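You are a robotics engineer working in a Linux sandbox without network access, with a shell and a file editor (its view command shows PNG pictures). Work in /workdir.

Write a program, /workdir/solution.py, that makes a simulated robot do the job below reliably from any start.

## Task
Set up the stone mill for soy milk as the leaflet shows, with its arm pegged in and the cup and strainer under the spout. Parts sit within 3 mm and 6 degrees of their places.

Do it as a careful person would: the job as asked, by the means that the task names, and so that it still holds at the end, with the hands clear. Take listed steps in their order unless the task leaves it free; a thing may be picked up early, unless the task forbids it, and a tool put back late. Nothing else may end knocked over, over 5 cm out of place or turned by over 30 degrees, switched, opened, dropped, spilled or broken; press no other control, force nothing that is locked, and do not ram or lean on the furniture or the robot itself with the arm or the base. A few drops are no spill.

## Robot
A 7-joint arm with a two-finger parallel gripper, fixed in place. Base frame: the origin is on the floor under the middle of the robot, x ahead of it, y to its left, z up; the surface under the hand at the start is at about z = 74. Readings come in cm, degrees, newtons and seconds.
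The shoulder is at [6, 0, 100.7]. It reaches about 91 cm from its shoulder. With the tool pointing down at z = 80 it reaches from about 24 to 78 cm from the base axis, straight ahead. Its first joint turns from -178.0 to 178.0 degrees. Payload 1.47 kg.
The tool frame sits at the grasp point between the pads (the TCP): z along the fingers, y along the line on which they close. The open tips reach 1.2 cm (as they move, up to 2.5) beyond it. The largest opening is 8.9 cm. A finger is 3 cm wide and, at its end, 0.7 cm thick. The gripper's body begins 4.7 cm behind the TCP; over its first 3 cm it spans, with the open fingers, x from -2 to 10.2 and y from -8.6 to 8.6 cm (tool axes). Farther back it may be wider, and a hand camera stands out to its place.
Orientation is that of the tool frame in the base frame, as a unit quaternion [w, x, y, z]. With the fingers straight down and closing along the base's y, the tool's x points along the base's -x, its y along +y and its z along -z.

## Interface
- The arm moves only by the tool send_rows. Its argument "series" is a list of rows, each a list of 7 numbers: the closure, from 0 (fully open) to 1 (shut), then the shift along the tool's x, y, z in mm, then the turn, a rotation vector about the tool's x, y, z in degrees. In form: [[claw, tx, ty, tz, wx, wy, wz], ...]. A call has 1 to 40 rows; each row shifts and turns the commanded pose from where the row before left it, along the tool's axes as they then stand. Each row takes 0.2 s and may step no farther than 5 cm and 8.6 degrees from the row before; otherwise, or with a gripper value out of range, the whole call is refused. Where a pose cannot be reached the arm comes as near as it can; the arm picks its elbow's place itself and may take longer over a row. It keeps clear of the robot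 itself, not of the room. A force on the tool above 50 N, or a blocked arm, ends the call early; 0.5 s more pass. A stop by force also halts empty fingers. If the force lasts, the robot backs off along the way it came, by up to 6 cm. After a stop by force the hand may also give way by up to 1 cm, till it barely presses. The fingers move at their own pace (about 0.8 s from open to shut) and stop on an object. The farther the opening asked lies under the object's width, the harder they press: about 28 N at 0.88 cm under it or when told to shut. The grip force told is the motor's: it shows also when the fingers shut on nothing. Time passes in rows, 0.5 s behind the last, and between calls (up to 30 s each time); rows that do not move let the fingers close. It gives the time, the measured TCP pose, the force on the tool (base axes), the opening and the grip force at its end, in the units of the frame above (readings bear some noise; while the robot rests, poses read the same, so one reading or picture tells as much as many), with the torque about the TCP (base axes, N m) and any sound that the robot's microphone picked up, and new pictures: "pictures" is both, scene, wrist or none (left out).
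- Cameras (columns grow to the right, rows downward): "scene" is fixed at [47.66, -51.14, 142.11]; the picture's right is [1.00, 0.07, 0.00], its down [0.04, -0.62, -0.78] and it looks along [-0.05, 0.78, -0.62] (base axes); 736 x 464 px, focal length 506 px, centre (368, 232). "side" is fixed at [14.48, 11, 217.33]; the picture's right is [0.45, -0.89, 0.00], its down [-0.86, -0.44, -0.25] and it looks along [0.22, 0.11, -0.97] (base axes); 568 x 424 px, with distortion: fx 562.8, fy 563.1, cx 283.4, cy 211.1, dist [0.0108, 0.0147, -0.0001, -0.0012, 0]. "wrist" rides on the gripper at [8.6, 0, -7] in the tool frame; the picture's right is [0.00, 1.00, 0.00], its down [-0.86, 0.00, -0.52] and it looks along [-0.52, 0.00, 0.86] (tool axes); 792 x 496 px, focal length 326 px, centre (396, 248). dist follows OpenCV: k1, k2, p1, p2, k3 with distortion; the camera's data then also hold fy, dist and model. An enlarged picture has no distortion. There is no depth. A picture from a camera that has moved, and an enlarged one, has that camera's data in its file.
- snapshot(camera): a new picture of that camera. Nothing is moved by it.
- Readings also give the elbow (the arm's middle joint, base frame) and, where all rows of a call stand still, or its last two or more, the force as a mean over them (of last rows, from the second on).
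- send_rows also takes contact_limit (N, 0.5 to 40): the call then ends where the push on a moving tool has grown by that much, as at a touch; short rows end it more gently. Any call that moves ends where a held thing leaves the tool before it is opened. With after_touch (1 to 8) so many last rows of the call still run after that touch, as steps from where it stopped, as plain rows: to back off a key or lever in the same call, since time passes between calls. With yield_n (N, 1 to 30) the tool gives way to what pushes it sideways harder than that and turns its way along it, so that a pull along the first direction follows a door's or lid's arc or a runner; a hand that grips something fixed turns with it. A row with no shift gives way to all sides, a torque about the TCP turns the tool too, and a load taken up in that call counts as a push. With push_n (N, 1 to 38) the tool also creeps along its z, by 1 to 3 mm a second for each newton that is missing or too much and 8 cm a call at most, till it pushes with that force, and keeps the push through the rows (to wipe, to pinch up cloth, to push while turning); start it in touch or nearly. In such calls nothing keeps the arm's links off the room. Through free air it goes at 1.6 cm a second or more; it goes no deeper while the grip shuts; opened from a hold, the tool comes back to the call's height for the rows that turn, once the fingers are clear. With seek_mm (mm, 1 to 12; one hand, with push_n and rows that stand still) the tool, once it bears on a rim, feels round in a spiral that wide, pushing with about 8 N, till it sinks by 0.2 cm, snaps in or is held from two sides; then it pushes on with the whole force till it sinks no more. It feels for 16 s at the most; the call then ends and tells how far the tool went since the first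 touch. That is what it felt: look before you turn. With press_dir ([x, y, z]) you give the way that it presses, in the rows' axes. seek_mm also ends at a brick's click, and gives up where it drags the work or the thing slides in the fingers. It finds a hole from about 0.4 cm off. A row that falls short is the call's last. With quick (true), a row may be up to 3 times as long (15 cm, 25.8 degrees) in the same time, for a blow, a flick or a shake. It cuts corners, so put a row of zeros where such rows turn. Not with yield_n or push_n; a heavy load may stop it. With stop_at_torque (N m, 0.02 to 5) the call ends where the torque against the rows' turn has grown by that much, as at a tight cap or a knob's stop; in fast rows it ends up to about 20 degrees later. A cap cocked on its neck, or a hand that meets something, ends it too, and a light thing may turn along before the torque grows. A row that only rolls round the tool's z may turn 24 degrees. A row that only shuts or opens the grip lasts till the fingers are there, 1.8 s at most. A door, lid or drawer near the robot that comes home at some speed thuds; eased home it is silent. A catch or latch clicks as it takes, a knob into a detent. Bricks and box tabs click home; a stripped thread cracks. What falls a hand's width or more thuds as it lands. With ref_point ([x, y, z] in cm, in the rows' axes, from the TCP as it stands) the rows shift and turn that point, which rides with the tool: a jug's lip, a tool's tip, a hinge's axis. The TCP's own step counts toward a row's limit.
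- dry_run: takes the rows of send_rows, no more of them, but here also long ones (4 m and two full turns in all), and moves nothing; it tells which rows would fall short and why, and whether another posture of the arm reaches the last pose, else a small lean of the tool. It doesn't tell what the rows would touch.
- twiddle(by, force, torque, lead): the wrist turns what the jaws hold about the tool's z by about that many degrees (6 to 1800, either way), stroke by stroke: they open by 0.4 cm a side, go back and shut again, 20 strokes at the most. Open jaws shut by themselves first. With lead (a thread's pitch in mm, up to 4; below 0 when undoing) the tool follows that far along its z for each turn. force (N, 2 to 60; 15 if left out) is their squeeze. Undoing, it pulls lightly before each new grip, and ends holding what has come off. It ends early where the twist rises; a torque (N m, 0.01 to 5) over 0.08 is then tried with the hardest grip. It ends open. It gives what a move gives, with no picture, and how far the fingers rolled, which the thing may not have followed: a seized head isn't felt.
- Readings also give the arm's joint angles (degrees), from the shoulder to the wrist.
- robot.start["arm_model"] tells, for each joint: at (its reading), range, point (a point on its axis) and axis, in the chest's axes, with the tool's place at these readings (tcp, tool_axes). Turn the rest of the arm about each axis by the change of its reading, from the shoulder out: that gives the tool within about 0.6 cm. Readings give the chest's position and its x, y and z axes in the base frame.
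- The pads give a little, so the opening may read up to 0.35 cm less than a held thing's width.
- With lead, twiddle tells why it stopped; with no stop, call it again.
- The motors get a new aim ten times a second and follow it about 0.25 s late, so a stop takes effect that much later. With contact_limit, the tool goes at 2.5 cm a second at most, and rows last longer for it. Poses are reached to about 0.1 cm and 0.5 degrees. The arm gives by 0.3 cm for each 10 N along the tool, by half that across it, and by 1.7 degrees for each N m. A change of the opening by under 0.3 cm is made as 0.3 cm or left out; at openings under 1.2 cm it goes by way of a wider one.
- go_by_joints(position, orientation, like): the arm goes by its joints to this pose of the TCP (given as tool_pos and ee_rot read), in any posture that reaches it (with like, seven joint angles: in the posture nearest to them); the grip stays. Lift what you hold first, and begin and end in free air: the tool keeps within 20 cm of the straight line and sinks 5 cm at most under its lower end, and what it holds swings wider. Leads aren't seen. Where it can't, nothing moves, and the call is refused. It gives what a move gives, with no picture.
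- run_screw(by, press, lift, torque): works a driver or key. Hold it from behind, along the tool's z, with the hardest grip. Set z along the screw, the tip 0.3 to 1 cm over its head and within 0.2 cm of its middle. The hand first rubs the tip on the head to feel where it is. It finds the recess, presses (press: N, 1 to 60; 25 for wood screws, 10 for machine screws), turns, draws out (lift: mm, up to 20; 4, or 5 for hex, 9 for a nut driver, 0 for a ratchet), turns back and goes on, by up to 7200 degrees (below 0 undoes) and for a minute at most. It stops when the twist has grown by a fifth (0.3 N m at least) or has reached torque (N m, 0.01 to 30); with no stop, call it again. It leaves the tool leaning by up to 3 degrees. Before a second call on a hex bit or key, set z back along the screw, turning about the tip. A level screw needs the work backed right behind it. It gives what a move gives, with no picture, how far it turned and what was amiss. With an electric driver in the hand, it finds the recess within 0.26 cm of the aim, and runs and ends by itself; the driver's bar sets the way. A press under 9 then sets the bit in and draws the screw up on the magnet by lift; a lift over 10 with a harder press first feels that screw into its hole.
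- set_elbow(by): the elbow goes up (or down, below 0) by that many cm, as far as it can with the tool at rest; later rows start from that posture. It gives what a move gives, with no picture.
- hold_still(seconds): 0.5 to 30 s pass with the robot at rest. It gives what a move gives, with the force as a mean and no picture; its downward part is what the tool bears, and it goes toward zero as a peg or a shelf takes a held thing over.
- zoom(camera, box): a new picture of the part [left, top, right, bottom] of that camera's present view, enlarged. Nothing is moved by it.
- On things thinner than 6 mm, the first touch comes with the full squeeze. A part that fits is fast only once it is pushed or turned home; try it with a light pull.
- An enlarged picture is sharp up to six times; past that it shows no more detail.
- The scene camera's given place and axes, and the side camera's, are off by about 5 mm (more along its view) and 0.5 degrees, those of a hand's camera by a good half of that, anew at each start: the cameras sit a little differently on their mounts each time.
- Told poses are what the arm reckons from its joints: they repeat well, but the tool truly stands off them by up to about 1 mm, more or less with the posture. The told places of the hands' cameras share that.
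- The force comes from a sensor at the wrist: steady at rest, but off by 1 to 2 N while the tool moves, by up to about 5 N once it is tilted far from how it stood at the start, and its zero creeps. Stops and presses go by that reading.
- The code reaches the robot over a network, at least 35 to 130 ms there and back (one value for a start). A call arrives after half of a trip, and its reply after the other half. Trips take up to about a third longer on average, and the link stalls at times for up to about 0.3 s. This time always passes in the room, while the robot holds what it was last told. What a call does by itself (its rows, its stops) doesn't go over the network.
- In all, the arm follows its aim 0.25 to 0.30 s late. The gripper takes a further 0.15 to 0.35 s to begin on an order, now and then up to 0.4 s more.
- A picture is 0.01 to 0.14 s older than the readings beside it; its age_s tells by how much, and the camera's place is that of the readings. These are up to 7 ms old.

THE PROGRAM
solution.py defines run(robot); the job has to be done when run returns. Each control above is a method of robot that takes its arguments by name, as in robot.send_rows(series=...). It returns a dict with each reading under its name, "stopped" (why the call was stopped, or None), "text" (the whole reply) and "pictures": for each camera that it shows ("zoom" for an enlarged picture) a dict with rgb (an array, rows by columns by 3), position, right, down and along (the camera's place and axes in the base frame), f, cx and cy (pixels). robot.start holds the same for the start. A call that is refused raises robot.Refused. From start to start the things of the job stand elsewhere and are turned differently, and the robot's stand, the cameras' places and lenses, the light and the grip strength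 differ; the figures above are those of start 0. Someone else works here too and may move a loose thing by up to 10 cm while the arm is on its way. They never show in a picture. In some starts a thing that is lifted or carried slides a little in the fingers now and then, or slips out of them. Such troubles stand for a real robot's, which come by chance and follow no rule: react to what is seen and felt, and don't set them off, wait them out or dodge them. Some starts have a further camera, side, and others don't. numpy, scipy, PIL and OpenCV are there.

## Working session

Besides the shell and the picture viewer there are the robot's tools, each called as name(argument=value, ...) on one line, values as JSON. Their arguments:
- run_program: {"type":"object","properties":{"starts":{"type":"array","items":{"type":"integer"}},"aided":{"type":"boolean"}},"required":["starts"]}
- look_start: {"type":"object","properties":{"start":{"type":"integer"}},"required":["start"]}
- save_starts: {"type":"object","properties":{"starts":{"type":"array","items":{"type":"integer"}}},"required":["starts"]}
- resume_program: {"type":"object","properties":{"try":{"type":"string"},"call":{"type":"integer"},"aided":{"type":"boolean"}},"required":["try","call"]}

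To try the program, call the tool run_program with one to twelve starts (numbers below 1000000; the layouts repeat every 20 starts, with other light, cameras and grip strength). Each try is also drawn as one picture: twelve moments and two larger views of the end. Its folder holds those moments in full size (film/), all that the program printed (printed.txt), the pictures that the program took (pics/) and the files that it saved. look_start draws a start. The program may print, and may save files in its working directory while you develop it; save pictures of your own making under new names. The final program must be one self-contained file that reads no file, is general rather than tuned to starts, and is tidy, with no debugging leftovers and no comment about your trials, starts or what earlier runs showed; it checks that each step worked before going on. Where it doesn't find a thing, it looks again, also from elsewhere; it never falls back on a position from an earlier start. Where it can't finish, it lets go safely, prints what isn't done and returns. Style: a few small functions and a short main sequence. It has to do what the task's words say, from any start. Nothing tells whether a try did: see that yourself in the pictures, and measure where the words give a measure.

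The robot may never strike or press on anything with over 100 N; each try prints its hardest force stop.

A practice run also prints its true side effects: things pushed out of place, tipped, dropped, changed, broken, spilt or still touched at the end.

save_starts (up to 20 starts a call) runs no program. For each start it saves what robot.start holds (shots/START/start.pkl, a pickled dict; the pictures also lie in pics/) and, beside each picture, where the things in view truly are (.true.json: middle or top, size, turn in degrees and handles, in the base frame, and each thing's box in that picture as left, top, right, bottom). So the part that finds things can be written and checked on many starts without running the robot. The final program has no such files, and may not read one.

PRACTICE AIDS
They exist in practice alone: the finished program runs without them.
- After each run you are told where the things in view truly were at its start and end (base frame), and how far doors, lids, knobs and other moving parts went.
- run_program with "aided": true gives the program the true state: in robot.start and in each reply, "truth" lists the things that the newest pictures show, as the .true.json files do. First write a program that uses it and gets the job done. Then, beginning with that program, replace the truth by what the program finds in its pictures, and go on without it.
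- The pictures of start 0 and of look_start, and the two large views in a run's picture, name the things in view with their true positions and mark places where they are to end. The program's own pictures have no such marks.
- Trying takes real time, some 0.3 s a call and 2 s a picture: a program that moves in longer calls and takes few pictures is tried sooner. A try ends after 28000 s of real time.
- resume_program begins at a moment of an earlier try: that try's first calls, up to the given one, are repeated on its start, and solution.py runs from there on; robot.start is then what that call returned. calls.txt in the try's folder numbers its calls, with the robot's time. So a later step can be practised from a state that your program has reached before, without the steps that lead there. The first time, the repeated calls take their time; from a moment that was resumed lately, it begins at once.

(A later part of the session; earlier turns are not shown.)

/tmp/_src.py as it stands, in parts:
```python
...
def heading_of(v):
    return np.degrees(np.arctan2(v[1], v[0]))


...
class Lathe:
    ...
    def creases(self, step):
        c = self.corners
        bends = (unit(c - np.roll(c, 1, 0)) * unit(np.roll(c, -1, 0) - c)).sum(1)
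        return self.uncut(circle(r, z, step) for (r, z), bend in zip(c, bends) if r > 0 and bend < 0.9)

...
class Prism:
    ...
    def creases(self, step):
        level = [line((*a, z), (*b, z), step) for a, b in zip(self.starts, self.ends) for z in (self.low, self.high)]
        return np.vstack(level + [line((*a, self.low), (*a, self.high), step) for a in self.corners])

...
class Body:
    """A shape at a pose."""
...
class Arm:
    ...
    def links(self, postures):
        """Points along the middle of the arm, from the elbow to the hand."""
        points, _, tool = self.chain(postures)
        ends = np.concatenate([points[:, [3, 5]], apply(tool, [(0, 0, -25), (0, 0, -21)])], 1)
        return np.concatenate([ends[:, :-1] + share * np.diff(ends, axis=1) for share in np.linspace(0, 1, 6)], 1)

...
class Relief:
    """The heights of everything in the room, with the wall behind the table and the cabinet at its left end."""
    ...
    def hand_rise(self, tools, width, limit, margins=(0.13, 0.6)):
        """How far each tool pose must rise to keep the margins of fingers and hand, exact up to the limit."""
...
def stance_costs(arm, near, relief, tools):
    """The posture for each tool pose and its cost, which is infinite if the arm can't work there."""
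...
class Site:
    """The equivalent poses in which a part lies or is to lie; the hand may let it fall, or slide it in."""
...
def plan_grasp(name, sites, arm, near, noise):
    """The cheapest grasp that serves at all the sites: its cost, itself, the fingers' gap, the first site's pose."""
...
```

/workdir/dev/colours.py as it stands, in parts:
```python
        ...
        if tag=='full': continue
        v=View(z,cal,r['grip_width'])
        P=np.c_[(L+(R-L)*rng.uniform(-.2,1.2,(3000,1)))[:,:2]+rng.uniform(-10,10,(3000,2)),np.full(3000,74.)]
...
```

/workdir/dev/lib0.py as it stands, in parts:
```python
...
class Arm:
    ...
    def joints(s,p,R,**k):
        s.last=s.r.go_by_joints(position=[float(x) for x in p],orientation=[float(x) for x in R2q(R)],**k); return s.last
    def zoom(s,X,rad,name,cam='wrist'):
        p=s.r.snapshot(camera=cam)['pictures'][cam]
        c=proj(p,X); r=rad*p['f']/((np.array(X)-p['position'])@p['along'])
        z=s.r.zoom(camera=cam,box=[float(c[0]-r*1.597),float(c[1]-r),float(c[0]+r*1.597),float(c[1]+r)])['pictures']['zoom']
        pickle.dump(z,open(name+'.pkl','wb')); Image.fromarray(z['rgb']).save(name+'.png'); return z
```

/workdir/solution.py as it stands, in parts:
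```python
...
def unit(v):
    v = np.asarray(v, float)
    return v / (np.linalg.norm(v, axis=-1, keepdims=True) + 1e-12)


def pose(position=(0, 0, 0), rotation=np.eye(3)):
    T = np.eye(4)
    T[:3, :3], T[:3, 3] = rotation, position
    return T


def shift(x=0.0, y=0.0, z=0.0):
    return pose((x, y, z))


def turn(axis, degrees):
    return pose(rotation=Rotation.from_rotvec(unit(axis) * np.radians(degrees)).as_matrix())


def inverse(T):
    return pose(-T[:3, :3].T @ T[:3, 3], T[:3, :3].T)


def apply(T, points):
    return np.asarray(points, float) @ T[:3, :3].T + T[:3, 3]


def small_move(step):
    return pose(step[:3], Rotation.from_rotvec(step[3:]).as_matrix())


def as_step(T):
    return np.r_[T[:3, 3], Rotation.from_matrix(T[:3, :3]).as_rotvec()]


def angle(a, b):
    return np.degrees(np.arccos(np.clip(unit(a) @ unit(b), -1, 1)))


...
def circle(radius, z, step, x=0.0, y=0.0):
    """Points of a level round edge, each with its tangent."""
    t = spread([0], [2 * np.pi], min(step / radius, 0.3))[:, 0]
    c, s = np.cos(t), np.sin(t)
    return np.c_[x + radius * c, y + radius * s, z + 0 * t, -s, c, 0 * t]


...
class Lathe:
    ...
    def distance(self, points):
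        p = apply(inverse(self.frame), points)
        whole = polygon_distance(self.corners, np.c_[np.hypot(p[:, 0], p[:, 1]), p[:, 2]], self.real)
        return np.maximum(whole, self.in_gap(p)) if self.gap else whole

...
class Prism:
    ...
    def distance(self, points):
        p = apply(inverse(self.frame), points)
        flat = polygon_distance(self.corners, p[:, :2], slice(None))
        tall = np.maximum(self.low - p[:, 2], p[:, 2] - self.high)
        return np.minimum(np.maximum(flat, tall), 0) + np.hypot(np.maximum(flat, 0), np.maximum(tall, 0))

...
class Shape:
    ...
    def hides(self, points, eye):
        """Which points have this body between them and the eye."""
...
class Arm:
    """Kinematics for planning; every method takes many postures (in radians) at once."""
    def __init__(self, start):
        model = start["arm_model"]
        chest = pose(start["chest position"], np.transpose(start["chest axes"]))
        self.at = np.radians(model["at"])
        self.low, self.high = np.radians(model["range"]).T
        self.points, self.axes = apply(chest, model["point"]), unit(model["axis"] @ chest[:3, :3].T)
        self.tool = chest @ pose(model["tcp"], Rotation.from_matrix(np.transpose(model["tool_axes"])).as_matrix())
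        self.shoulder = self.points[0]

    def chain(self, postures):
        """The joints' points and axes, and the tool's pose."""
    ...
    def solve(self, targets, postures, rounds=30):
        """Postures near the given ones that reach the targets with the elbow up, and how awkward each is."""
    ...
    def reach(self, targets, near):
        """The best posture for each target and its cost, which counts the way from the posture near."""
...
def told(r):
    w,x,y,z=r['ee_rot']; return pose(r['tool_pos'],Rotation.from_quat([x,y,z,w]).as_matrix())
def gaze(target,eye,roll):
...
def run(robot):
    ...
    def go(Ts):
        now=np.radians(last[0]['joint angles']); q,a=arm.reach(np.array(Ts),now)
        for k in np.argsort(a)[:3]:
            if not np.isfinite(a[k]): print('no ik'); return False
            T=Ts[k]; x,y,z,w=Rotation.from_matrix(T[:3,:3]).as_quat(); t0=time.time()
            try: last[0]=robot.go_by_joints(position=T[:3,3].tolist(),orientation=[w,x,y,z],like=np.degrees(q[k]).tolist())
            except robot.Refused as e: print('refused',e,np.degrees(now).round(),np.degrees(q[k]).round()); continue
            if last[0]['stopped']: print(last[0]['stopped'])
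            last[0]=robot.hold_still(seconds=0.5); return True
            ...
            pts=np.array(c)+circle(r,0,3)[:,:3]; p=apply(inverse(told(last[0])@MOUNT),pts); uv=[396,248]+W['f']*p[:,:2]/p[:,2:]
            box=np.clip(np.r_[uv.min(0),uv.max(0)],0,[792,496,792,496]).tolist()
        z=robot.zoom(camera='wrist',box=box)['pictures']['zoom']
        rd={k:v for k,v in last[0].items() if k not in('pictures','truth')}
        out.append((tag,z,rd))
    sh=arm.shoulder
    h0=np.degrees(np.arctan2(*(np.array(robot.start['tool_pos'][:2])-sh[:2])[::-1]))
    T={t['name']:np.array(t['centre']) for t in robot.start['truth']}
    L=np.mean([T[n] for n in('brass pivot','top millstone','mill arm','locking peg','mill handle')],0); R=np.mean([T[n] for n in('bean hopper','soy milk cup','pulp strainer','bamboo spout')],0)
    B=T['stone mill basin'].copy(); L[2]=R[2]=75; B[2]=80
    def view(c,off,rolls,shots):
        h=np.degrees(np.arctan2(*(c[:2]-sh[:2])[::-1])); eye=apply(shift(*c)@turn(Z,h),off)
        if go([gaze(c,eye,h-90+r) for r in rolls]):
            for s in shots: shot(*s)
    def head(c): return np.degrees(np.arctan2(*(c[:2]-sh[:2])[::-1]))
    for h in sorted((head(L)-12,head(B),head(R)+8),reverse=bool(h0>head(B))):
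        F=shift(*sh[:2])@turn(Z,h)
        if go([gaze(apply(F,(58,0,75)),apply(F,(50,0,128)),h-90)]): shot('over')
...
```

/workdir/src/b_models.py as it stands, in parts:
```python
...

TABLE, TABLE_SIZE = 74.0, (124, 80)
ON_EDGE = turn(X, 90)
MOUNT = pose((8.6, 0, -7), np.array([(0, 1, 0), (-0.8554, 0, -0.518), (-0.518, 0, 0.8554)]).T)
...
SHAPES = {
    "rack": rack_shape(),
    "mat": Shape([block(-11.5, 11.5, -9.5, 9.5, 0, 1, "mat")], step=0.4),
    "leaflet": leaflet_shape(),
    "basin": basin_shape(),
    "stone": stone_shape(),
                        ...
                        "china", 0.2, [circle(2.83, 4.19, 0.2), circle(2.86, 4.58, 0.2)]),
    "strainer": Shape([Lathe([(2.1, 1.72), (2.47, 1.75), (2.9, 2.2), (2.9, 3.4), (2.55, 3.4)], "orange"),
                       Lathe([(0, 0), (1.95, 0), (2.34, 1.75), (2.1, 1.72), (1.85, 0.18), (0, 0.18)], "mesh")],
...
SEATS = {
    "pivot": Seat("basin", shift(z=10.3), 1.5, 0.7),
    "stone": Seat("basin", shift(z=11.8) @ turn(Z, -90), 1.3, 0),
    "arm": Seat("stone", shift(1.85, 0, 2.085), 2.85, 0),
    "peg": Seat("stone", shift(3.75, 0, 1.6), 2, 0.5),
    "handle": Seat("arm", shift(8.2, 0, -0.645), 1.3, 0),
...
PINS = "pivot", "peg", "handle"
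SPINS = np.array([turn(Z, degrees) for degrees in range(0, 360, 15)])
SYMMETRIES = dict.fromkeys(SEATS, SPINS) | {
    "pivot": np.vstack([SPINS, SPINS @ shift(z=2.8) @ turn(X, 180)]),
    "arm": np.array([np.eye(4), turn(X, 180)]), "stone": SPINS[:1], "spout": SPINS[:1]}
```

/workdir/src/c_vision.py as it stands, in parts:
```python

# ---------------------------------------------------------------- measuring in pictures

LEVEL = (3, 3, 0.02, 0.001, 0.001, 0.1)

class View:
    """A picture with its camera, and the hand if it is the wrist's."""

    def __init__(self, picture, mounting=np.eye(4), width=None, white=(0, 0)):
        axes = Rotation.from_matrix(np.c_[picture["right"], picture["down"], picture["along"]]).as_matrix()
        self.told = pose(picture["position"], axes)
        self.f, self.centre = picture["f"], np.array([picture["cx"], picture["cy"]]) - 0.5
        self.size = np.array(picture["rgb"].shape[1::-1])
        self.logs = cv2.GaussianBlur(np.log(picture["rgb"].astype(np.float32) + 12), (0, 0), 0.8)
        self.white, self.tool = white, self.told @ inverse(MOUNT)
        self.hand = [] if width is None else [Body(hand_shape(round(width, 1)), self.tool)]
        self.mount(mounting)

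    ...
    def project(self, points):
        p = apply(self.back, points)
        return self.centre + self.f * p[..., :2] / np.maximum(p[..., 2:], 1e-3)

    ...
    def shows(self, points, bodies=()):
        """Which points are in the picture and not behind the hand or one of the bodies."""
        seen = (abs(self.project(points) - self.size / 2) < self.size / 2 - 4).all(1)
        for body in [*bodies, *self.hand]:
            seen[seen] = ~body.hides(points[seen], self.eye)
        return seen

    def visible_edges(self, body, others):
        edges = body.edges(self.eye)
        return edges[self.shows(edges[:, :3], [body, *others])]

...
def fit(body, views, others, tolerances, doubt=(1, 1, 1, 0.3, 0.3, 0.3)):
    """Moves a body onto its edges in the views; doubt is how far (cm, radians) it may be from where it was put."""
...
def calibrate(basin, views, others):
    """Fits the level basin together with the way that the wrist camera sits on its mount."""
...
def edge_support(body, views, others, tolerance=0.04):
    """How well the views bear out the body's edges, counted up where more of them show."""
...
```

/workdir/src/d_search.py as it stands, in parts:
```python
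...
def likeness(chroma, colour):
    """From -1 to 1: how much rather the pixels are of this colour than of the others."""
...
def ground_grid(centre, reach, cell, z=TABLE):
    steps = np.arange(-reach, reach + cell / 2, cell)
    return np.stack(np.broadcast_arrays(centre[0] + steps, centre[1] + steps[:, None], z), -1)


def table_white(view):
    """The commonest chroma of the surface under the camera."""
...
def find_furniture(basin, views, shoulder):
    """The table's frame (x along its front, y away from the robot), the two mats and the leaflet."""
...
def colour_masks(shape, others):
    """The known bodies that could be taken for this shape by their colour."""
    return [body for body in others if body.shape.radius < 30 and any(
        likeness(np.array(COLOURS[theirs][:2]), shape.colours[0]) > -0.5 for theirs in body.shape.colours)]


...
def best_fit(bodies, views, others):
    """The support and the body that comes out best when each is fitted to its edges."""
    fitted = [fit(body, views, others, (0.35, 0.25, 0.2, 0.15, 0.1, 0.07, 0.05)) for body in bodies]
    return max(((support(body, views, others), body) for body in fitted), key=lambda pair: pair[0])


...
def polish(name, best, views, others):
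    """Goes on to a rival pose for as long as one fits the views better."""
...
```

```bash
cd /workdir && cat > src/g_rig.py <<'E'


# ---------------------------------------------------------------- the robot and what it knows

class Trouble(Exception):
    """A step did not go as planned."""


class Rig:
    """The robot, with the poses of its tool given in the frame that its wrist camera tells."""

    def __init__(self, robot):
        self.robot, self.reading, self.arm = robot, robot.start, Arm(robot.start)
        self.claw, self.bias, self.mounting, self.white = 0.0, np.eye(4), np.eye(4), (0, 0)
        self.table, self.things, self.held, self.luck = np.eye(4), {}, None, 0.0
        self.random = np.random.default_rng(0)

    def told(self):
        w, x, y, z = self.reading["ee_rot"]
        return pose(self.reading["tool_pos"], Rotation.from_quat([x, y, z, w]).as_matrix())

    def tool(self):
        return self.told() @ self.bias

    def posture(self):
        return np.radians(self.reading["joint angles"])

    def others(self, *names):
        return [body for name, body in self.things.items() if name not in names]

    def noise(self, count):
        """Added to costs, so that a step that has failed is tried another way."""
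        return self.luck * self.random.random(count)

    def send(self, steps, **options):
        """Runs steps (cm, radians, in the tool's axes); says whether they all ran."""
        rows = [[self.claw, *map(float, 10 * step[:3]), *map(float, np.degrees(step[3:]))] for step in steps]
        for first in range(0, len(rows), 40):
            self.reading = self.robot.send_rows(series=rows[first:first + 40], **options)
            if self.reading["stopped"]:
                return False
        return True

    def glide(self, target, pace=1.5, **options):
        """Goes straight to the target, at most pace cm to a row."""
        whole = as_step(inverse(self.tool()) @ target)
        count = int(max(np.linalg.norm(whole[:3]) / pace, np.linalg.norm(whole[3:]) / 0.07)) + 1
        poses = [small_move(whole * k / count) for k in range(count + 1)]
        return self.send([as_step(inverse(a) @ b) for a, b in zip(poses, poses[1:])], **options)

    def grip(self, width):
        self.claw = float(np.clip(1 - width / OPENING, 0, 1))
        self.send([np.zeros(6)])

    def swing(self, posture):
        """Goes to a posture by the joints."""
        tool = self.arm.chain(posture[None])[2][0]
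        x, y, z, w = Rotation.from_matrix(tool[:3, :3]).as_quat().tolist()
        self.reading = self.robot.go_by_joints(position=tool[:3, 3].tolist(), orientation=[w, x, y, z],
                                               like=np.degrees(posture).tolist())
        if self.reading["stopped"]:
            raise Trouble(self.reading["stopped"])

    def picture(self, centre, radius):
        """A wrist picture of what lies within the radius of the centre."""
        self.reading = self.robot.hold_still(seconds=0.5)
        lens, size = self.robot.start["pictures"]["wrist"], np.array([792, 496])
        p = apply(inverse(self.tool() @ MOUNT @ self.mounting), centre)
        depth = max(p[2], 1)
        half = size / 2 * np.clip(lens["f"] * radius * np.linalg.norm(p) / depth ** 2 / 248, 0.2, 1)
        middle = np.clip((lens["cx"], lens["cy"]) + lens["f"] * p[:2] / depth, half, size - half)
        box = np.clip([middle - half, middle + half], 0, size).ravel().tolist()
        picture = self.robot.zoom(camera="wrist", box=box)["pictures"]["zoom"]
        view = View(picture, self.mounting, self.reading["grip_width"], self.white)
        self.bias = inverse(self.told()) @ view.tool
        return view


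def clearance_rise(rig, relief, tools):
    """How far each tool pose must rise for the hand and its load to travel."""
    rise = relief.hand_rise(tools, rig.reading["grip_width"], np.inf, (1.5, 2.5))
    if rig.held:
        rise = np.maximum(rise, relief.rise(apply(tools @ rig.held.pose, rig.held.shape.creases[::3, :3]), 1.5))
    return rise


def relief_of(rig):
    """The room as far as it is known; till then, whatever stands on the table is taken to be tall."""
    return Relief(rig.table, rig.others()) if "leaflet" in rig.things else Relief(rig.table, [], TALLEST)


def routes(rig, relief, goal):
    """Series of postures, from the lowest on, by which the arm gets to the goal posture clear of everything."""
    ends = np.array([rig.posture(), goal])
    tools = rig.arm.chain(ends)[2]
    for level in tools[:, 2, 3].min() + np.array([0, 3, 6, 10, 15, 20, 27, 35]):
        raised, lifts = tools.copy(), np.maximum(level - tools[:, 2, 3], 0)
        outward = (tools[:, :3, 3] - rig.arm.shoulder) * (1, 1, 0)
        raised[:, :3, 3] += lifts[:, None] * (Z - (np.linalg.norm(outward, axis=1, keepdims=True) - 45) / 60 * unit(outward))
        corners = [ends[0], *rig.arm.solve(raised, ends, 6)[0][lifts > 0], goal]
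        legs = [(a, b, abs(b - a).max()) for a, b in zip(corners, corners[1:])]
        path = np.vstack([np.linspace(a, b, int(span / 0.02) + 2) for a, b, span in legs])
        if clearance_rise(rig, relief, rig.arm.chain(path)[2]).max() < 0.5 and relief.rise(rig.arm.links(path), 7.5).max() < 0:
            yield [posture for a, b, span in legs for posture in np.linspace(a, b, int(span / 0.9) + 2)[1:]]


def lift_clear(rig, relief):
    rise = clearance_rise(rig, relief, rig.tool()[None])[0]
    if rise > 0:
        rig.glide(shift(z=min(rise + 0.5, 25)) @ rig.tool())


def travel(rig, target):
    """Takes the tool up out of wherever it is, across, and down to the target."""
    relief = relief_of(rig)
    lift_clear(rig, relief)
    above = shift(z=np.clip(clearance_rise(rig, relief, target[None])[0] + 0.5, 0, 25)) @ target
    posture = rig.arm.reach(target[None], rig.posture())[0]
    goal = rig.arm.solve(above[None], posture, 6)[0][0]
    for route in routes(rig, relief, goal):
        try:
            for posture in route:
                rig.swing(posture)
        except rig.robot.Refused:
            continue
        if above[2, 3] > target[2, 3] + 0.1 and not rig.glide(target, contact_limit=8):
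            raise Trouble("the way down is blocked")
        return
    raise Trouble("no free way")
E
cat > src/h_look.py <<'E'


# ---------------------------------------------------------------- looking

def look_at(rig, centre, radius, distance, before=(), name=None, slants=(15, 35)):
    """Takes a picture of a place, or of the named thing there, from a side unlike the views before."""
    relief = relief_of(rig)
    cameras = np.array([pose(centre) @ turn(Z, side) @ turn(Y, slant) @ turn(Z, roll) @ turn(X, 180) @ shift(z=-distance)
                        for side, slant, roll in product(range(0, 360, 45), slants, range(0, 360, 45))]) @ turn(X, -12)
    tools = cameras @ inverse(MOUNT)
    tools = tools[clearance_rise(rig, relief, tools) < -0.5]
    costs = stance_costs(rig.arm, rig.posture(), relief, tools)[1] + rig.noise(len(tools))
    points = rig.things[name].skin()[:, :3] if name else centre + circle(radius / 2, 0, 1)[:, :3]
    for k in np.flatnonzero(np.isfinite(costs)):
        camera = tools[k] @ MOUNT
        hidden = [body.hides(points[::len(points) // 20 + 1], camera[:3, 3]) for body in rig.others(name)]
        costs[k] += 4 * np.any(hidden, 0).mean()
        for view in before:
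            costs[k] += 0.04 * max(55 - angle(view.eye - centre, camera[:3, 3] - centre), 0)
            costs[k] += 0.015 * max(85 - angle(view.camera[:3, 0], camera[:3, 0]), 0)
    for k in np.argsort(costs)[:min(6, np.isfinite(costs).sum())]:
        try:
            travel(rig, tools[k])
            return rig.picture(centre, radius)
        except Trouble:
            continue
    raise Trouble("no place to look from")


def views_of(rig, centre, radius, distance, count, **options):
    views = []
    for _ in range(count):
        views.append(look_at(rig, centre, radius, distance, views, **options))
    return views


def glimpse_basin(rig):
    """Finds the basin from where the hand starts, or else from high up to either side."""
    view = View(rig.robot.start["pictures"]["wrist"], width=rig.reading["grip_width"])
    ahead = heading_of(rig.tool()[:3, 3] - rig.arm.shoulder)
    for side in 0, -35, 35, -70, 70, 0:
        view.white = table_white(view)
        strength, basin = find("basin", [view], [], ground_grid(view.eye, 70, 1))
        if strength > 0.9:
            return basin
        way = turn(Z, ahead + side)[:3, 0]
        view = look_at(rig, (rig.arm.shoulder + 36 * way) * (1, 1, 0) + TABLE * Z, 60, 52, slants=(0,))
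    raise Trouble("the basin is not found")


def survey_room(rig):
    """Finds the basin, calibrates the wrist camera on it, and finds the furniture round it."""
    centre = glimpse_basin(rig).centre
    wide, close = [look_at(rig, centre, 60, 48, slants=(10,))], []
    rig.white = wide[0].white = table_white(wide[0])
    for _ in range(3):
        close.append(look_at(rig, centre, 17, 37, close, slants=(22,)))
        wide.append(rig.picture(centre, 60))
    strength, basin = find("basin", wide, [], ground_grid(centre, 25, 1))
    if strength < 0.9:
        raise Trouble("the basin is not found")
    level = shift(*basin.pose[:2, 3], TABLE) @ turn(Z, heading_of(basin.pose[:3, 0]))
    basin, mounting = calibrate(Body(basin.shape, level), close + wide, [])
    if edge_support(basin, close, []) < 0.4:
        raise Trouble("the basin's edges don't fit")
    rig.mounting = mounting
    rig.table, rig.things = find_furniture(basin, wide, rig.arm.shoulder)
    rig.things["basin"] = basin


def ground_round(rig, name, centre, reach):
    """A grid over the table round the centre, at the height of what a loose thing may rest on."""
    ground = ground_grid(centre, reach, 0.4)
    bases = [body for key, body in rig.things.items() if key in ("rack", "mat", "basin", "leaflet") and key != name]
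    ground[..., 2] = Relief(rig.table, bases).top(ground, 0.45)
    ground[(abs(apply(inverse(rig.table), ground)[..., :2]) > np.divide(TABLE_SIZE, 2)).any(2), 2] = -1e3
    return ground


def survey_parts(rig, names, centre):
    """Looks over the part of the table round the centre for the named parts, large ones first."""
    views = views_of(rig, centre, 24, 42, 2, slants=(12, 24))
    for name in sorted(names, key=lambda key: -len(SHAPES[key].skin) * SHAPES[key].step ** 2):
        strength, body = find(name, views, rig.others(name), ground_round(rig, name, centre, 28))
        if strength > SURE:
            rig.things[name] = body


def presence(body, views, others):
    """Up to 1: how well the part of the body that should show has its colours."""
    likes = [0.0]
    for view in views:
        skin, paint = body.skin()[::3], body.shape.paint[::3]
        seen = (unit(view.eye - skin[:, :3]) * skin[:, 3:]).sum(1) > 0.3
        seen[seen] = view.shows(skin[seen, :3], [body, *others])
        if seen.any():
            chroma = view.chroma(view.project(skin[seen, :3])[None])[0]
            likes += list(np.choose(paint[seen], [likeness(chroma, colour) for colour in body.shape.colours]))
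    return np.mean(likes)


def borne_out(body, views, others):
    return presence(body, views, others) > 0.15 and edge_support(body, views, others) > 0.25


def inspect(rig, name):
    """Measures a thing closely from two sides, starting from where it is thought to be; says whether it is there."""
    body, others = rig.things[name], rig.others(name)
    views = views_of(rig, body.centre, body.shape.radius + 2, 17 + 1.2 * body.shape.radius, 2, name=name)
    body = polish(name, best_fit([body], views, others), views, others)[1]
    if not borne_out(body, views, others):
        strength, body = find(name, views, others, ground_round(rig, name, rig.things[name].centre, 6))
        if strength < SURE:
            return False
    rig.things[name] = body
    return True


def locate(rig, name):
    """Finds a part: where it was last seen, round that place, on its mat, then all over the table."""
    areas = [rig.things[mat].centre for mat, names in HOMES.items() if name in names]
    areas += list(apply(rig.table, [(x, y, 0) for y in (-18, 10) for x in (0, -36, 36)]))
    if name in rig.things:
        if inspect(rig, name):
            return
        areas.insert(0, rig.things.pop(name).centre)
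    for centre in areas:
        survey_parts(rig, [name], centre)
        if name in rig.things and inspect(rig, name):
            return
        rig.things.pop(name, None)
    raise Trouble("it is not found")
E
cat > src/i_work.py <<'E'


# ---------------------------------------------------------------- handling parts

def seat_of(rig, name):
    """The pose in which the part sits on the one that bears it."""
    seat = SEATS[name]
    return rig.things[seat.on].pose @ seat.pose


def way_in(name, seat):
    return -seat[:3, 0] if name == "arm" else -Z


def misfit(name, body, goal):
    """How far (cm, degrees) a body is from the goal pose, whichever of its like sides is up."""
    if name == "stone" or name == "spout":
        degrees = np.degrees(np.linalg.norm(as_step(body.back @ goal)[3:]))
    else:
        degrees = angle(body.pose[:3, 2], goal[:3, 2])
        degrees = min(degrees, 180 - degrees) if name in ("pivot", "arm") else degrees
        degrees = max(degrees, angle(body.pose[:3, 0], goal[:3, 0])) if name == "arm" else degrees
    return np.linalg.norm(body.centre - apply(goal, body.shape.centre)), degrees


def is_seated(rig, name):
    gap, degrees = misfit(name, rig.things[name], seat_of(rig, name))
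    return gap < 0.22 and degrees < (20 if name == "stone" else 5)


def site_at(rig, name, T, seated=False):
    """The site of a part at a pose, or at its seat."""
    if name not in ("stone", "arm", "spout") and abs(T[2, 2]) < 0.999:
        T = T @ turn(Z, heading_of(T[2, :3]))
    slide = -(SEATS[name].depth + 0.8) * way_in(name, T) if seated and name == "arm" else None
    return Site(T @ SYMMETRIES[name], SHAPES[name], rig.table, rig.others(name), SEATS[name].fall * seated, slide)


def plan(rig, name, *sites):
    return plan_grasp(name, sites, rig.arm, rig.posture(), rig.noise)


def pick(rig, name, grasp, gap, lying):
    """Takes the part that lies at this pose, after a last look at it."""
    body, others = Body(SHAPES[name], lying), rig.others(name)
    rig.grip(grasp.width + 2 * gap)
    travel(rig, shift(z=4) @ lying @ grasp.tool)
    view = rig.picture(body.centre, body.shape.radius + 1.5)
    seen = fit(body, [view], others, (0.3, 0.2, 0.1, 0.05), (0.05, 0.05, 0.05, 0.01, 0.01, 0.01))
    if not borne_out(seen, [view], others) or np.linalg.norm(seen.centre - body.centre) > 0.25:
        raise Trouble("it has moved")
    for height, pace in (1.5, 0.5), (0.5, 0.2), (0, 0.12):
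        if not rig.glide(shift(z=height) @ lying @ grasp.tool, pace, contact_limit=5):
            raise Trouble("the fingers met something")
    rig.grip(0)
    if not -0.55 < rig.reading["grip_width"] - grasp.width < 0.4:
        rig.grip(grasp.width + 2 * gap)
        raise Trouble("the grip is not as wide as it should be")
    rig.held = Body(body.shape, inverse(grasp.tool))
    rig.glide(shift(z=2) @ rig.tool(), 0.5)
    rig.things.pop(name)


def measure_held(rig, name):
    """Measures how the part sits in the fingers."""
    body = Body(rig.held.shape, rig.tool() @ rig.held.pose)
    view = rig.picture(body.centre, body.shape.radius + 1)
    body, others = Body(body.shape, view.tool @ rig.held.pose), rig.others()
    body = fit(body, [view], others, (0.3, 0.2, 0.15, 0.1, 0.07, 0.05, 0.03), (0.1, 0.1, 0.1, 0.03, 0.03, 0.03))
    if not borne_out(body, [view], others):
        raise Trouble("it has left the fingers")
    rig.held = Body(body.shape, view.tool_back @ body.pose)


def measure_seat(rig, name):
    """Measures the thing on which the held part is to sit."""
    on = SEATS[name].on
    body = rig.things[on]
    view = rig.picture(seat_of(rig, name)[:3, 3], 9 if on == "basin" else 6)
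    others = rig.others(on) + [Body(rig.held.shape, view.tool @ rig.held.pose)]
    body = fit(body, [view], others, (0.3, 0.2, 0.1, 0.07, 0.05, 0.03), (0.1, 0.1, 0.01, 0.001, 0.001, 0.02))
    if not borne_out(body, [view], others):
        raise Trouble(f"the {on} has moved")
    rig.things[on] = body


def choose_pose(rig, site, width, gap):
    """Of the site's like poses, the one in which the held part is best set down."""
    grasp = Grasp(0, rig.held.back, width)
    costs = stance_costs(rig.arm, rig.posture(), site.relief, site.poses @ grasp.tool)[1] + rig.noise(len(site.poses))
    costs += site.costs(grasp, gap, np.isfinite(costs))
    if not np.isfinite(costs.min()):
        raise Trouble("the hand has no room there")
    return site.poses[costs.argmin()]


def let_go(rig, name, width):
    rig.things[name] = Body(rig.held.shape, rig.tool() @ rig.held.pose)
    rig.held = None
    rig.grip(width)
    rig.glide(shift(z=3) @ rig.tool(), 0.6)


def insert(rig, name, width, gap):
    """Brings the held part to its seat, lines it up by sight and feels it in."""
    seat, depth = seat_of(rig, name), SEATS[name].depth
    site, way = site_at(rig, name, seat, True), way_in(name, seat)
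    spin = inverse(seat) @ choose_pose(rig, site, width, gap)

    def tool_at(short):
        return pose(-short * way) @ seat_of(rig, name) @ spin @ rig.held.back

    travel(rig, shift(z=1.5 * (name == "arm")) @ tool_at(depth + 1.5))
    measure_held(rig, name)
    measure_seat(rig, name)
    rig.glide(tool_at(depth + 0.8), 0.3, contact_limit=5)
    measure_held(rig, name)
    for short in 0.5, 0.2:
        rig.glide(tool_at(depth + short), 0.1, contact_limit=5)
    fall = site.rise(tool_at(0)[None], width, gap)[0]
    rig.glide(tool_at(fall if 0 < fall <= site.fall else -0.1), 0.1, contact_limit=4)
    if (tool_at(0) - rig.tool())[:3, 3] @ way > min(fall, site.fall) + 0.25:
        rig.send([np.zeros(6)] * 3, push_n=8, seek_mm=3, press_dir=(way @ rig.tool()[:3, :3]).tolist())
    let_go(rig, name, width + 2 * gap)


def parking_poses(rig, name):
    """Poses on free, flat spots at an easy reach, in which the part rests as it is best taken from."""
    body, relief = rig.things[name], Relief(rig.table, rig.others(name))
    spots = apply(rig.table, np.mgrid[-48:49:3, -31:20:3, :1].reshape(3, -1).T)
    spots[:, 2] = relief.top(spots, 0.45)
    rims = spots[:, None] + circle(body.shape.radius + 1, 0, 1)[:, :3]
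    flat = (abs(relief.top(rims, 0.45) - spots[:, 2:]).max(1) < 0.1) & (spots[:, 2] < TABLE + 1.5)
    crowding = sum(np.minimum(relief.top(spots, margin) - spots[:, 2], 6) for margin in (4, 7.5, 11))
    costs = crowding + abs(np.linalg.norm((spots - rig.arm.shoulder)[:, :2], axis=1) - 48) / 4 + 3 * rig.noise(len(spots))
    costs[~flat] = np.inf
    for _ in range(3):
        spot = spots[costs.argmin()]
        costs[np.linalg.norm(spots - spot, axis=1) < 10] = np.inf
        inward = turn(Z, heading_of(rig.arm.shoulder - spot))
        lying = [inward @ turn(Z, side) @ turn(Y, 90) for side in (0, 70)]
        for turned in lying if name in PINS else [inward, turn(Z, 90) @ inward] + lying[1:] * (name != "arm"):
            yield pose(spot - apply(turned, body.shape.creases[:, :3])[:, 2].min() * Z) @ turned @ pose(-body.shape.centre * (1, 1, 0))


def set_down(rig, name, T, width, gap):
    """Lowers the held part to a pose on the table till it touches, and lets go."""
    T = choose_pose(rig, site_at(rig, name, shift(z=0.1) @ T), width, gap)
    travel(rig, shift(z=2) @ T @ rig.held.back)
    measure_held(rig, name)
    rig.glide(shift(z=-0.3) @ T @ rig.held.back, 0.12, contact_limit=3)
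    let_go(rig, name, width + 2 * gap)


def park(rig, name, lying, seat=None):
    """Moves a part to a free spot, from which it can go on to its seat if that is given; says whether it could."""
    options = []
    for T in parking_poses(rig, name):
        site = site_at(rig, name, shift(z=0.1) @ T)
        move = plan(rig, name, lying, site)
        if move[1]:
            options.append((move[0] + (plan(rig, name, site, seat)[0] if seat else 0), T, move))
            if options[-1][0] < 9:
                break
    if options:
        _, T, (_, grasp, gap, start) = min(options, key=lambda option: option[0])
        pick(rig, name, grasp, gap, start)
        set_down(rig, name, T, grasp.width, gap)
    return bool(options)


def make_room(rig, name):
    """Parks the nearest loose part, which keeps the fingers from this one."""
    skin = rig.things[name].skin()[:, :3]
    loose = [other for other in list(SEATS)[list(SEATS).index(name) + 1:] if other in rig.things]
    for other in sorted(loose, key=lambda key: rig.things[key].distance(skin, 30).min())[:2]:
        locate(rig, other)
        if park(rig, other, site_at(rig, other, rig.things[other].pose)):
            return
    raise Trouble("the fingers can't get at it")


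def advance(rig, name):
    """Takes the part to its seat, or else to where it is more easily taken from."""
    lying, seat = site_at(rig, name, rig.things[name].pose), site_at(rig, name, seat_of(rig, name), True)
    cost, grasp, gap, start = plan(rig, name, lying, seat)
    if cost < 5.5 + 2 * rig.luck:
        pick(rig, name, grasp, gap, start)
        insert(rig, name, grasp.width, gap)
    elif not plan(rig, name, lying)[1] or not park(rig, name, lying, seat):
        make_room(rig, name)


def mount(rig, name):
    """Puts one part in its place and checks it there; says whether it sits."""
    for attempt in range(8):
        rig.luck = 0.25 * attempt
        try:
            locate(rig, name)
            if is_seated(rig, name):
                return True
            advance(rig, name)
        except Trouble as trouble:
            print(f"{name}: {trouble}")
            if rig.held:
                return False
    return False


def run(robot):
    rig = Rig(robot)
    survey_room(rig)
    for mat in "mat", "rack":
        survey_parts(rig, HOMES[mat], rig.things[mat].centre)
    for name in SEATS:
        if not mount(rig, name):
            print(f"Not done: the {name} and what follows it.")
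            return
E
python3 - <<'E'
s=open('/workdir/src/b_models.py').read()
s=s.replace("TABLE, TABLE_SIZE = 74.0, (124, 80)","TABLE, TABLE_SIZE, TALLEST, OPENING = 74.0, (124, 80), 101.0, 8.87")
s=s.replace('PINS = ','HOMES = {"rack": ("pivot", "stone", "arm", "peg", "handle"), "mat": ("hopper", "cup", "strainer", "spout")}\nPINS = ')
open('/workdir/src/b_models.py','w').write(s)
s=open('/workdir/src/c_vision.py').read()
s=s.replace("LEVEL = (","SURE = 0.9\nLEVEL = (")
s=s.replace("        self.hand = []","        self.tool_back = inverse(self.tool)\n        self.hand = []")
open('/workdir/src/c_vision.py','w').write(s)
s=open('/workdir/src/d_search.py').read()
s=s.replace("return [body for body in others if body.shape.radius < 30 and any(","return [body for body in others if body.shape is SHAPES[\"leaflet\"] or any(")
open('/workdir/src/d_search.py','w').write(s)
E
cat > dev/build.py <<'E'
import sys,glob
src=''.join(open(f).read() for f in sorted(glob.glob('/workdir/src/*.py')))
if len(sys.argv)>1:
    for f in sys.argv[1:]: src+='\n\n'+open(f'/workdir/dev/{f}.py').read()
compile(src,'solution.py','exec')
open('/workdir/solution.py','w').write(src); print(src.count('\n'),'lines')
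E
cat > dev/trace.py <<'E'
# ---- dev tracing (not part of the final program)
import time as _t, pickle as _p, traceback as _tb
_log=open('log.txt','w'); _t0=_t.time(); _R=[None]; _n=[0]; _depth=[0]; _last=[None]
def L(*a):
    print(f'{_t.time()-_t0:5.0f} c{_n[0]}'+' '*_depth[0],*a,file=_log,flush=True)
def _f(v,d=2): return '['+' '.join(f'{x:.{d}f}' for x in np.ravel(v))+']'
def _st(T): s=as_step(T); return _f(s[:3]*10,1)+'mm'+_f(np.degrees(s[3:]),1)
_SH={'stone mill basin':'basin','brass pivot':'pivot','top millstone':'stone','mill arm':'arm','locking peg':'peg','mill handle':'handle','bean hopper':'hopper','soy milk cup':'cup','pulp strainer':'strainer','bamboo spout':'spout'}
_truth={}
class _Robot:
    def __init__(s,r): s.r=r; s.start=r.start; s.Refused=r.Refused
    def __getattr__(s,k):
        def call(**kw):
            _n[0]+=1
            try: out=getattr(s.r,k)(**kw)
            except s.r.Refused as e: L('REFUSED',k,str(e)[:200]); raise
            for t in out.get('truth') or (): _truth[_SH.get(t['name'],t['name'])]=t
            if out.get('stopped') or 'seek_mm' in kw or 'sound' in out or 'heard' in out.get('text',''): L('!',k,{a:b for a,b in kw.items() if a not in('series','like','position','orientation','press_dir')},out.get('stopped'),'|',[l for l in out['text'].split('\n') if not any(l.startswith(x) for x in('clock','tool_pos','ee_rot','joint','elbow','chest','wrist_t','grip_f'))])
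            return out
        return call
_View=View.__init__
def _vi(s,picture,*a,**k):
    _View(s,picture,*a,**k); s.rgb=picture['rgb']; s.pic=picture; s.call=_n[0]
View.__init__=_vi
def _save(tag,views,body,others):
    for k,v in enumerate(views):
        im=(255*(v.rgb/255.)**.7).astype(np.uint8).copy()
        for p in v.project(v.visible_edges(body,others)[:,:3]): cv2.circle(im,(int(p[0]*16),int(p[1]*16)),20,(255,0,255),-1,cv2.LINE_AA,4)
        cv2.imwrite(f'o{v.call:03d}_{tag}.jpg',im[...,::-1])
def _name(b): return [k for k,v in SHAPES.items() if v is b.shape][0]
def _wrap(name,after=None,show=lambda a:[x for x in a if isinstance(x,str)]):
    f=globals()[name]
    def g(*a,**k):
        L(name,*show(a)); _depth[0]+=1
        try: r=f(*a,**k)
        except Trouble as e: L('TROUBLE',e); raise
        finally: _depth[0]-=1
        if after: after(r,*a)
        return r
    globals()[name]=g
_bo=borne_out
def borne_out(body,views,others):
    r=_bo(body,views,others); n=_name(body); t=_truth.get(n)
    L('seen',n,r,f'col {presence(body,views,others):.2f} edge {edge_support(body,views,others):.2f}',_f(body.centre),f'tilt {angle(body.pose[:3,2],Z):.1f} yaw {heading_of(body.pose[:3,0]):.1f}',(f"| truth{_f(t['centre'],1)} {t['tilt']} {t['yaw']}" if t else ''))
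    _save(n,views,body,others)
    _p.dump(dict(name=n,pose=body.pose,views=[(dict(v.pic,rgb=cv2.imencode('.png',v.rgb)[1]),v.hand[0].shape.width) for v in views],mounting=_R[0].mounting,white=_R[0].white,others=[(_name(b),b.pose) for b in others]),open(f'v{_n[0]:03d}_{n}.pkl','wb'))
    return r
_hs=hand_shape
def hand_shape(w): s=_hs(w); s.width=w; return s
_find=find
def find(name,*a):
    r=_find(name,*a); L('find',name,f'{r[0]:.2f}',_f(r[1].centre,1) if r[1] else None); return r
_pl=plan
def plan(rig,name,*sites):
    r=_pl(rig,name,*sites); L('plan',name,len(sites),f'{r[0]:.2f}',*((f'g {r[1].cost:.2f} w {r[1].width} gap {r[2]} tilt {angle((r[3]@r[1].tool)[:3,2],-Z):.0f} beta {angle(r[1].tool[:3,2],-Z):.0f} at',_f(r[1].tool[:3,3])) if r[1] else ())); return r
_gl=Rig.glide
def _glide(s,target,pace=1.5,**o):
    r=_gl(s,target,pace,**o)
    if pace<.55 or not r: L('glide',r,'miss',_f((s.tool()-target)[:3,3]*10,1),_f(np.degrees(as_step(s.tool()@inverse(target))[3:]),1),'F',_f(s.reading['wrist_force'],1))
    return r
Rig.glide=_glide
_gr=Rig.grip
def _grip(s,w): _gr(s,w); L('grip',round(w,2),'->',s.reading['grip_width'],s.reading['grip_force'],'F',_f(s.reading['wrist_force'],1))
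Rig.grip=_grip
_mh=measure_held
def measure_held(rig,name):
    a=rig.held; _mh(rig,name); d=rig.held.pose@a.back; L('held moved',_f((rig.held.centre-a.centre)*10,1),_f(np.degrees(as_step(d)[3:]),1),'w',rig.reading['grip_width'])
_ms=measure_seat
def measure_seat(rig,name):
    a=seat_of(rig,name); _ms(rig,name); L('seat moved',_st(inverse(a)@seat_of(rig,name)))
_is=is_seated
def is_seated(rig,name):
    r=_is(rig,name); g=misfit(name,rig.things[name],seat_of(rig,name))
    if g[0]<3: L('seated',name,r,_f(g),_f(apply(inverse(seat_of(rig,name)),rig.things[name].centre)-SHAPES[name].centre))
    return r
_mo=mount
def mount(rig,name):
    _p.dump(dict(call=_n[0],claw=rig.claw,bias=rig.bias,mounting=rig.mounting,white=rig.white,table=rig.table,things={k:b.pose for k,b in rig.things.items()},lens={k:v for k,v in rig.robot.start['pictures']['wrist'].items()},start={k:rig.robot.start[k] for k in('arm_model','chest position','chest axes')}),open(f'state_{name}.pkl','wb'))
    L('=====',name); return _mo(rig,name)
for _k in('pick','insert','park','set_down','make_room','survey_parts'): _wrap(_k)
_wrap('survey_room',lambda r,rig:L('mounting',_st(rig.mounting),'basin',_f(rig.things['basin'].pose[:3,3])))
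_Ri=Rig.__init__
def _ri(s,r): _Ri(s,r); _R[0]=s
Rig.__init__=_ri
_run=run
def run(robot):
    try: _run(_Robot(robot))
    except Exception: L(_tb.format_exc()); print(_tb.format_exc()[-600:])
    L('end',_R[0].reading['clock'])
E
python3 dev/build.py trace
```

```text
1560 lines
```

run_program(starts=[6,3], aided=true)

```text
start 6: the program crashed; ended at 0 s after 0 calls; force stops 0; side effects: none; picture: runs/009_start6/film.png
truly, at the start (base frame, cm): stone mill basin middle [42.8, 38.9, 79.9], turned -148.0 degrees; brass pivot middle [10.4, 56.4, 76.4], turned 20.0 degrees; top millstone middle [19.8, 57.4, 77.5], turned -132.0 degrees; mill arm middle [8.6, 64.5, 75.7], turned -155.0 degrees; locking peg middle [23.5, 51.2, 76.2], turned -158.0 degrees; mill handle middle [-2.7, 64.5, 75.1], turned -139.0 degrees; bean hopper middle [54.8, 23.7, 77.4], turned 109.0 degrees; soy milk cup middle [61.8, 11.3, 77.6], turned -112.0 degrees; pulp strainer middle [52.4, 4.4, 76.7], turned -20.0 degrees; bamboo spout middle [44.4, 13.0, 76.2], turned 77.0 degrees; green draining board middle [13.7, 58.1, 75.2], turned -42.0 degrees; stone mill leaflet middle [54.1, 68.1, 87.3], turned -37.0 degrees
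truly, at the end (base frame, cm): stone mill basin middle [42.8, 38.9, 79.9], turned -148.0 degrees; brass pivot middle [10.4, 56.4, 76.4], turned 20.0 degrees; top millstone middle [19.8, 57.4, 77.5], turned -132.0 degrees; mill arm middle [8.6, 64.5, 75.7], turned -155.0 degrees; locking peg middle [23.5, 51.2, 76.2], turned -158.0 degrees; mill handle middle [-2.7, 64.5, 75.1], turned -139.0 degrees; bean hopper middle [54.8, 23.7, 77.4], turned 109.0 degrees; soy milk cup middle [61.8, 11.3, 77.6], turned -112.0 degrees; pulp strainer middle [52.4, 4.4, 76.7], turned -20.0 degrees; bamboo spout middle [44.4, 13.0, 76.2], turned 77.0 degrees; green draining board middle [13.7, 58.1, 75.2], turned -42.0 degrees; stone mill leaflet middle [54.1, 68.1, 87.3], turned -37.0 degrees
Traceback (most recent call last):
  File "solution.py", line 416, in <module>
    SYMMETRIES = dict.fromkeys(SEATS, SPINS) | {
                                      ^^^^^
NameError: name 'SPINS' is not defined. Did you mean: 'PINS'?

start 3: the program crashed; ended at 0 s after 0 calls; force stops 0; side effects: none; picture: runs/009_start3/film.png
truly, at the start (base frame, cm): stone mill basin middle [40.3, -1.1, 79.9], turned -162.0 degrees; brass pivot middle [32.2, 29.9, 76.4], turned 18.0 degrees; top millstone middle [48.7, 19.3, 77.5], turned -175.0 degrees; mill arm middle [49.3, 28.1, 75.5], turned -5.0 degrees; locking peg middle [48.9, 33.1, 76.2], turned 91.0 degrees; mill handle middle [34.2, 36.6, 78.6], turned 57.0 degrees; bean hopper middle [42.2, -25.9, 77.4], turned 110.0 degrees; soy milk cup middle [49.8, -42.1, 77.2], turned 81.0 degrees; pulp strainer middle [29.4, -40.8, 76.7], turned 137.0 degrees; bamboo spout middle [30.2, -22.9, 76.2], turned 59.0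 degrees; green draining board middle [38.7, 25.4, 75.2], turned -92.0 degrees
truly, at the end (base frame, cm): stone mill basin middle [40.3, -1.1, 79.9], turned -162.0 degrees; brass pivot middle [32.2, 29.9, 76.4], turned 18.0 degrees; top millstone middle [48.7, 19.3, 77.5], turned -175.0 degrees; mill arm middle [49.3, 28.1, 75.5], turned -5.0 degrees; locking peg middle [48.9, 33.1, 76.2], turned 91.0 degrees; mill handle middle [34.2, 36.6, 78.6], turned 57.0 degrees; bean hopper middle [42.2, -25.9, 77.4], turned 110.0 degrees; soy milk cup middle [49.8, -42.1, 77.2], turned 81.0 degrees; pulp strainer middle [29.4, -40.8, 76.7], turned 137.0 degrees; bamboo spout middle [30.2, -22.9, 76.2], turned 59.0 degrees; green draining board middle [38.7, 25.4, 75.2], turned -92.0 degrees
Traceback (most recent call last):
  File "solution.py", line 416, in <module>
    SYMMETRIES = dict.fromkeys(SEATS, SPINS) | {
                                      ^^^^^
NameError: name 'SPINS' is not defined. Did you mean: 'PINS'?
```

```bash
cd /workdir && python3 - <<'E'
s=open('src/b_models.py').read()
h='HOMES = {"rack": ("pivot", "stone", "arm", "peg", "handle"), "mat": ("hopper", "cup", "strainer", "spout")}\n'
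s=s.replace('S'+h+'PINS = np','SPINS = np')
open('src/b_models.py','w').write(s)
E
cat >> dev/build.py <<'E'
import os,builtins,dis,types
os.makedirs('/tmp/b',exist_ok=True); os.chdir('/tmp/b'); G={}; code=compile(src,'solution.py','exec'); exec(code,G)
def walk(c):
    for i in dis.get_instructions(c):
        if i.opname=='LOAD_GLOBAL' and i.argval not in G and not hasattr(builtins,i.argval): print('UNDEFINED',i.argval,c.co_name)
    for k in c.co_consts:
        if isinstance(k,types.CodeType): walk(k)
walk(code)
E
python3 dev/build.py trace
```

```text
1559 lines
```

run_program(starts=[6,3], aided=true)

```text
start 6: the program ran to its end; ended at 311 s after 184 calls; force stops 0; side effects: mill arm is still touched; picture: runs/010_start6/film.png
truly, at the start (base frame, cm): stone mill basin middle [42.8, 38.9, 79.9], turned -148.0 degrees; brass pivot middle [10.4, 56.4, 76.4], turned 20.0 degrees; top millstone middle [19.8, 57.4, 77.5], turned -132.0 degrees; mill arm middle [8.6, 64.5, 75.7], turned -155.0 degrees; locking peg middle [23.5, 51.2, 76.2], turned -158.0 degrees; mill handle middle [-2.7, 64.5, 75.1], turned -139.0 degrees; bean hopper middle [54.8, 23.7, 77.4], turned 109.0 degrees; soy milk cup middle [61.8, 11.3, 77.6], turned -112.0 degrees; pulp strainer middle [52.4, 4.4, 76.7], turned -20.0 degrees; bamboo spout middle [44.4, 13.0, 76.2], turned 77.0 degrees; green draining board middle [13.7, 58.1, 75.2], turned -42.0 degrees; stone mill leaflet middle [54.1, 68.1, 87.3], turned -37.0 degrees
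truly, at the end (base frame, cm): stone mill basin middle [42.8, 38.9, 79.9], turned -148.0 degrees; brass pivot middle [46.5, 41.2, 85.6], turned -28.0 degrees; top millstone middle [44.7, 44.6, 89.5], turned 119.0 degrees; mill arm middle [41.2, 51.2, 89.1], turned 118.0 degrees; locking peg middle [23.5, 51.2, 76.2], turned -158.0 degrees; mill handle middle [-2.7, 64.5, 75.1], turned -139.0 degrees; bean hopper middle [54.8, 23.7, 77.4], turned 109.0 degrees; soy milk cup middle [61.8, 11.3, 77.6], turned -112.0 degrees; pulp strainer middle [52.4, 4.4, 76.7], turned -20.0 degrees; bamboo spout middle [44.4, 13.0, 76.2], turned 77.0 degrees; stone mill leaflet middle [54.1, 68.1, 87.3], turned -37.0 degrees; green draining board middle [13.7, 58.1, 75.2], turned -42.0 degrees; green draining board middle [54.4, 15.0, 74.5], turned -41.0 degrees
arm: the stone has moved
Not done: the arm and what follows it.

start 3: the program ran to its end; ended at 543 s after 335 calls; force stops 0; side effects: mill cup is still touched; picture: runs/010_start3/film.png
truly, at the start (base frame, cm): stone mill basin middle [40.3, -1.1, 79.9], turned -162.0 degrees; brass pivot middle [32.2, 29.9, 76.4], turned 18.0 degrees; top millstone middle [48.7, 19.3, 77.5], turned -175.0 degrees; mill arm middle [49.3, 28.1, 75.5], turned -5.0 degrees; locking peg middle [48.9, 33.1, 76.2], turned 91.0 degrees; mill handle middle [34.2, 36.6, 78.6], turned 57.0 degrees; bean hopper middle [42.2, -25.9, 77.4], turned 110.0 degrees; soy milk cup middle [49.8, -42.1, 77.2], turned 81.0 degrees; pulp strainer middle [29.4, -40.8, 76.7], turned 137.0 degrees; bamboo spout middle [30.2, -22.9, 76.2], turned 59.0 degrees; green draining board middle [38.7, 25.4, 75.2], turned -92.0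 degrees
truly, at the end (base frame, cm): stone mill basin middle [40.3, -1.1, 79.9], turned -162.0 degrees; brass pivot middle [44.5, 0.2, 85.6], turned -28.0 degrees; top millstone middle [44.5, 0.3, 88.3], turned 108.0 degrees; mill arm middle [42.5, 6.7, 87.7], turned 107.0 degrees; locking peg middle [43.4, 3.8, 89.5], turned 78.0 degrees; mill handle middle [41.6, 10.0, 90.6], turned 13.0 degrees; bean hopper middle [44.5, 0.3, 91.7], turned 142.0 degrees; soy milk cup middle [42.9, -51.7, 105.2], turned 42.0 degrees; pulp strainer middle [29.4, -40.8, 76.7], turned 137.0 degrees; bamboo spout middle [30.2, -22.9, 76.2], turned 59.0 degrees; green draining board middle [38.7, -34.3, 74.5], turned -89.0 degrees
cup: no free way
Not done: the cup and what follows it.
```

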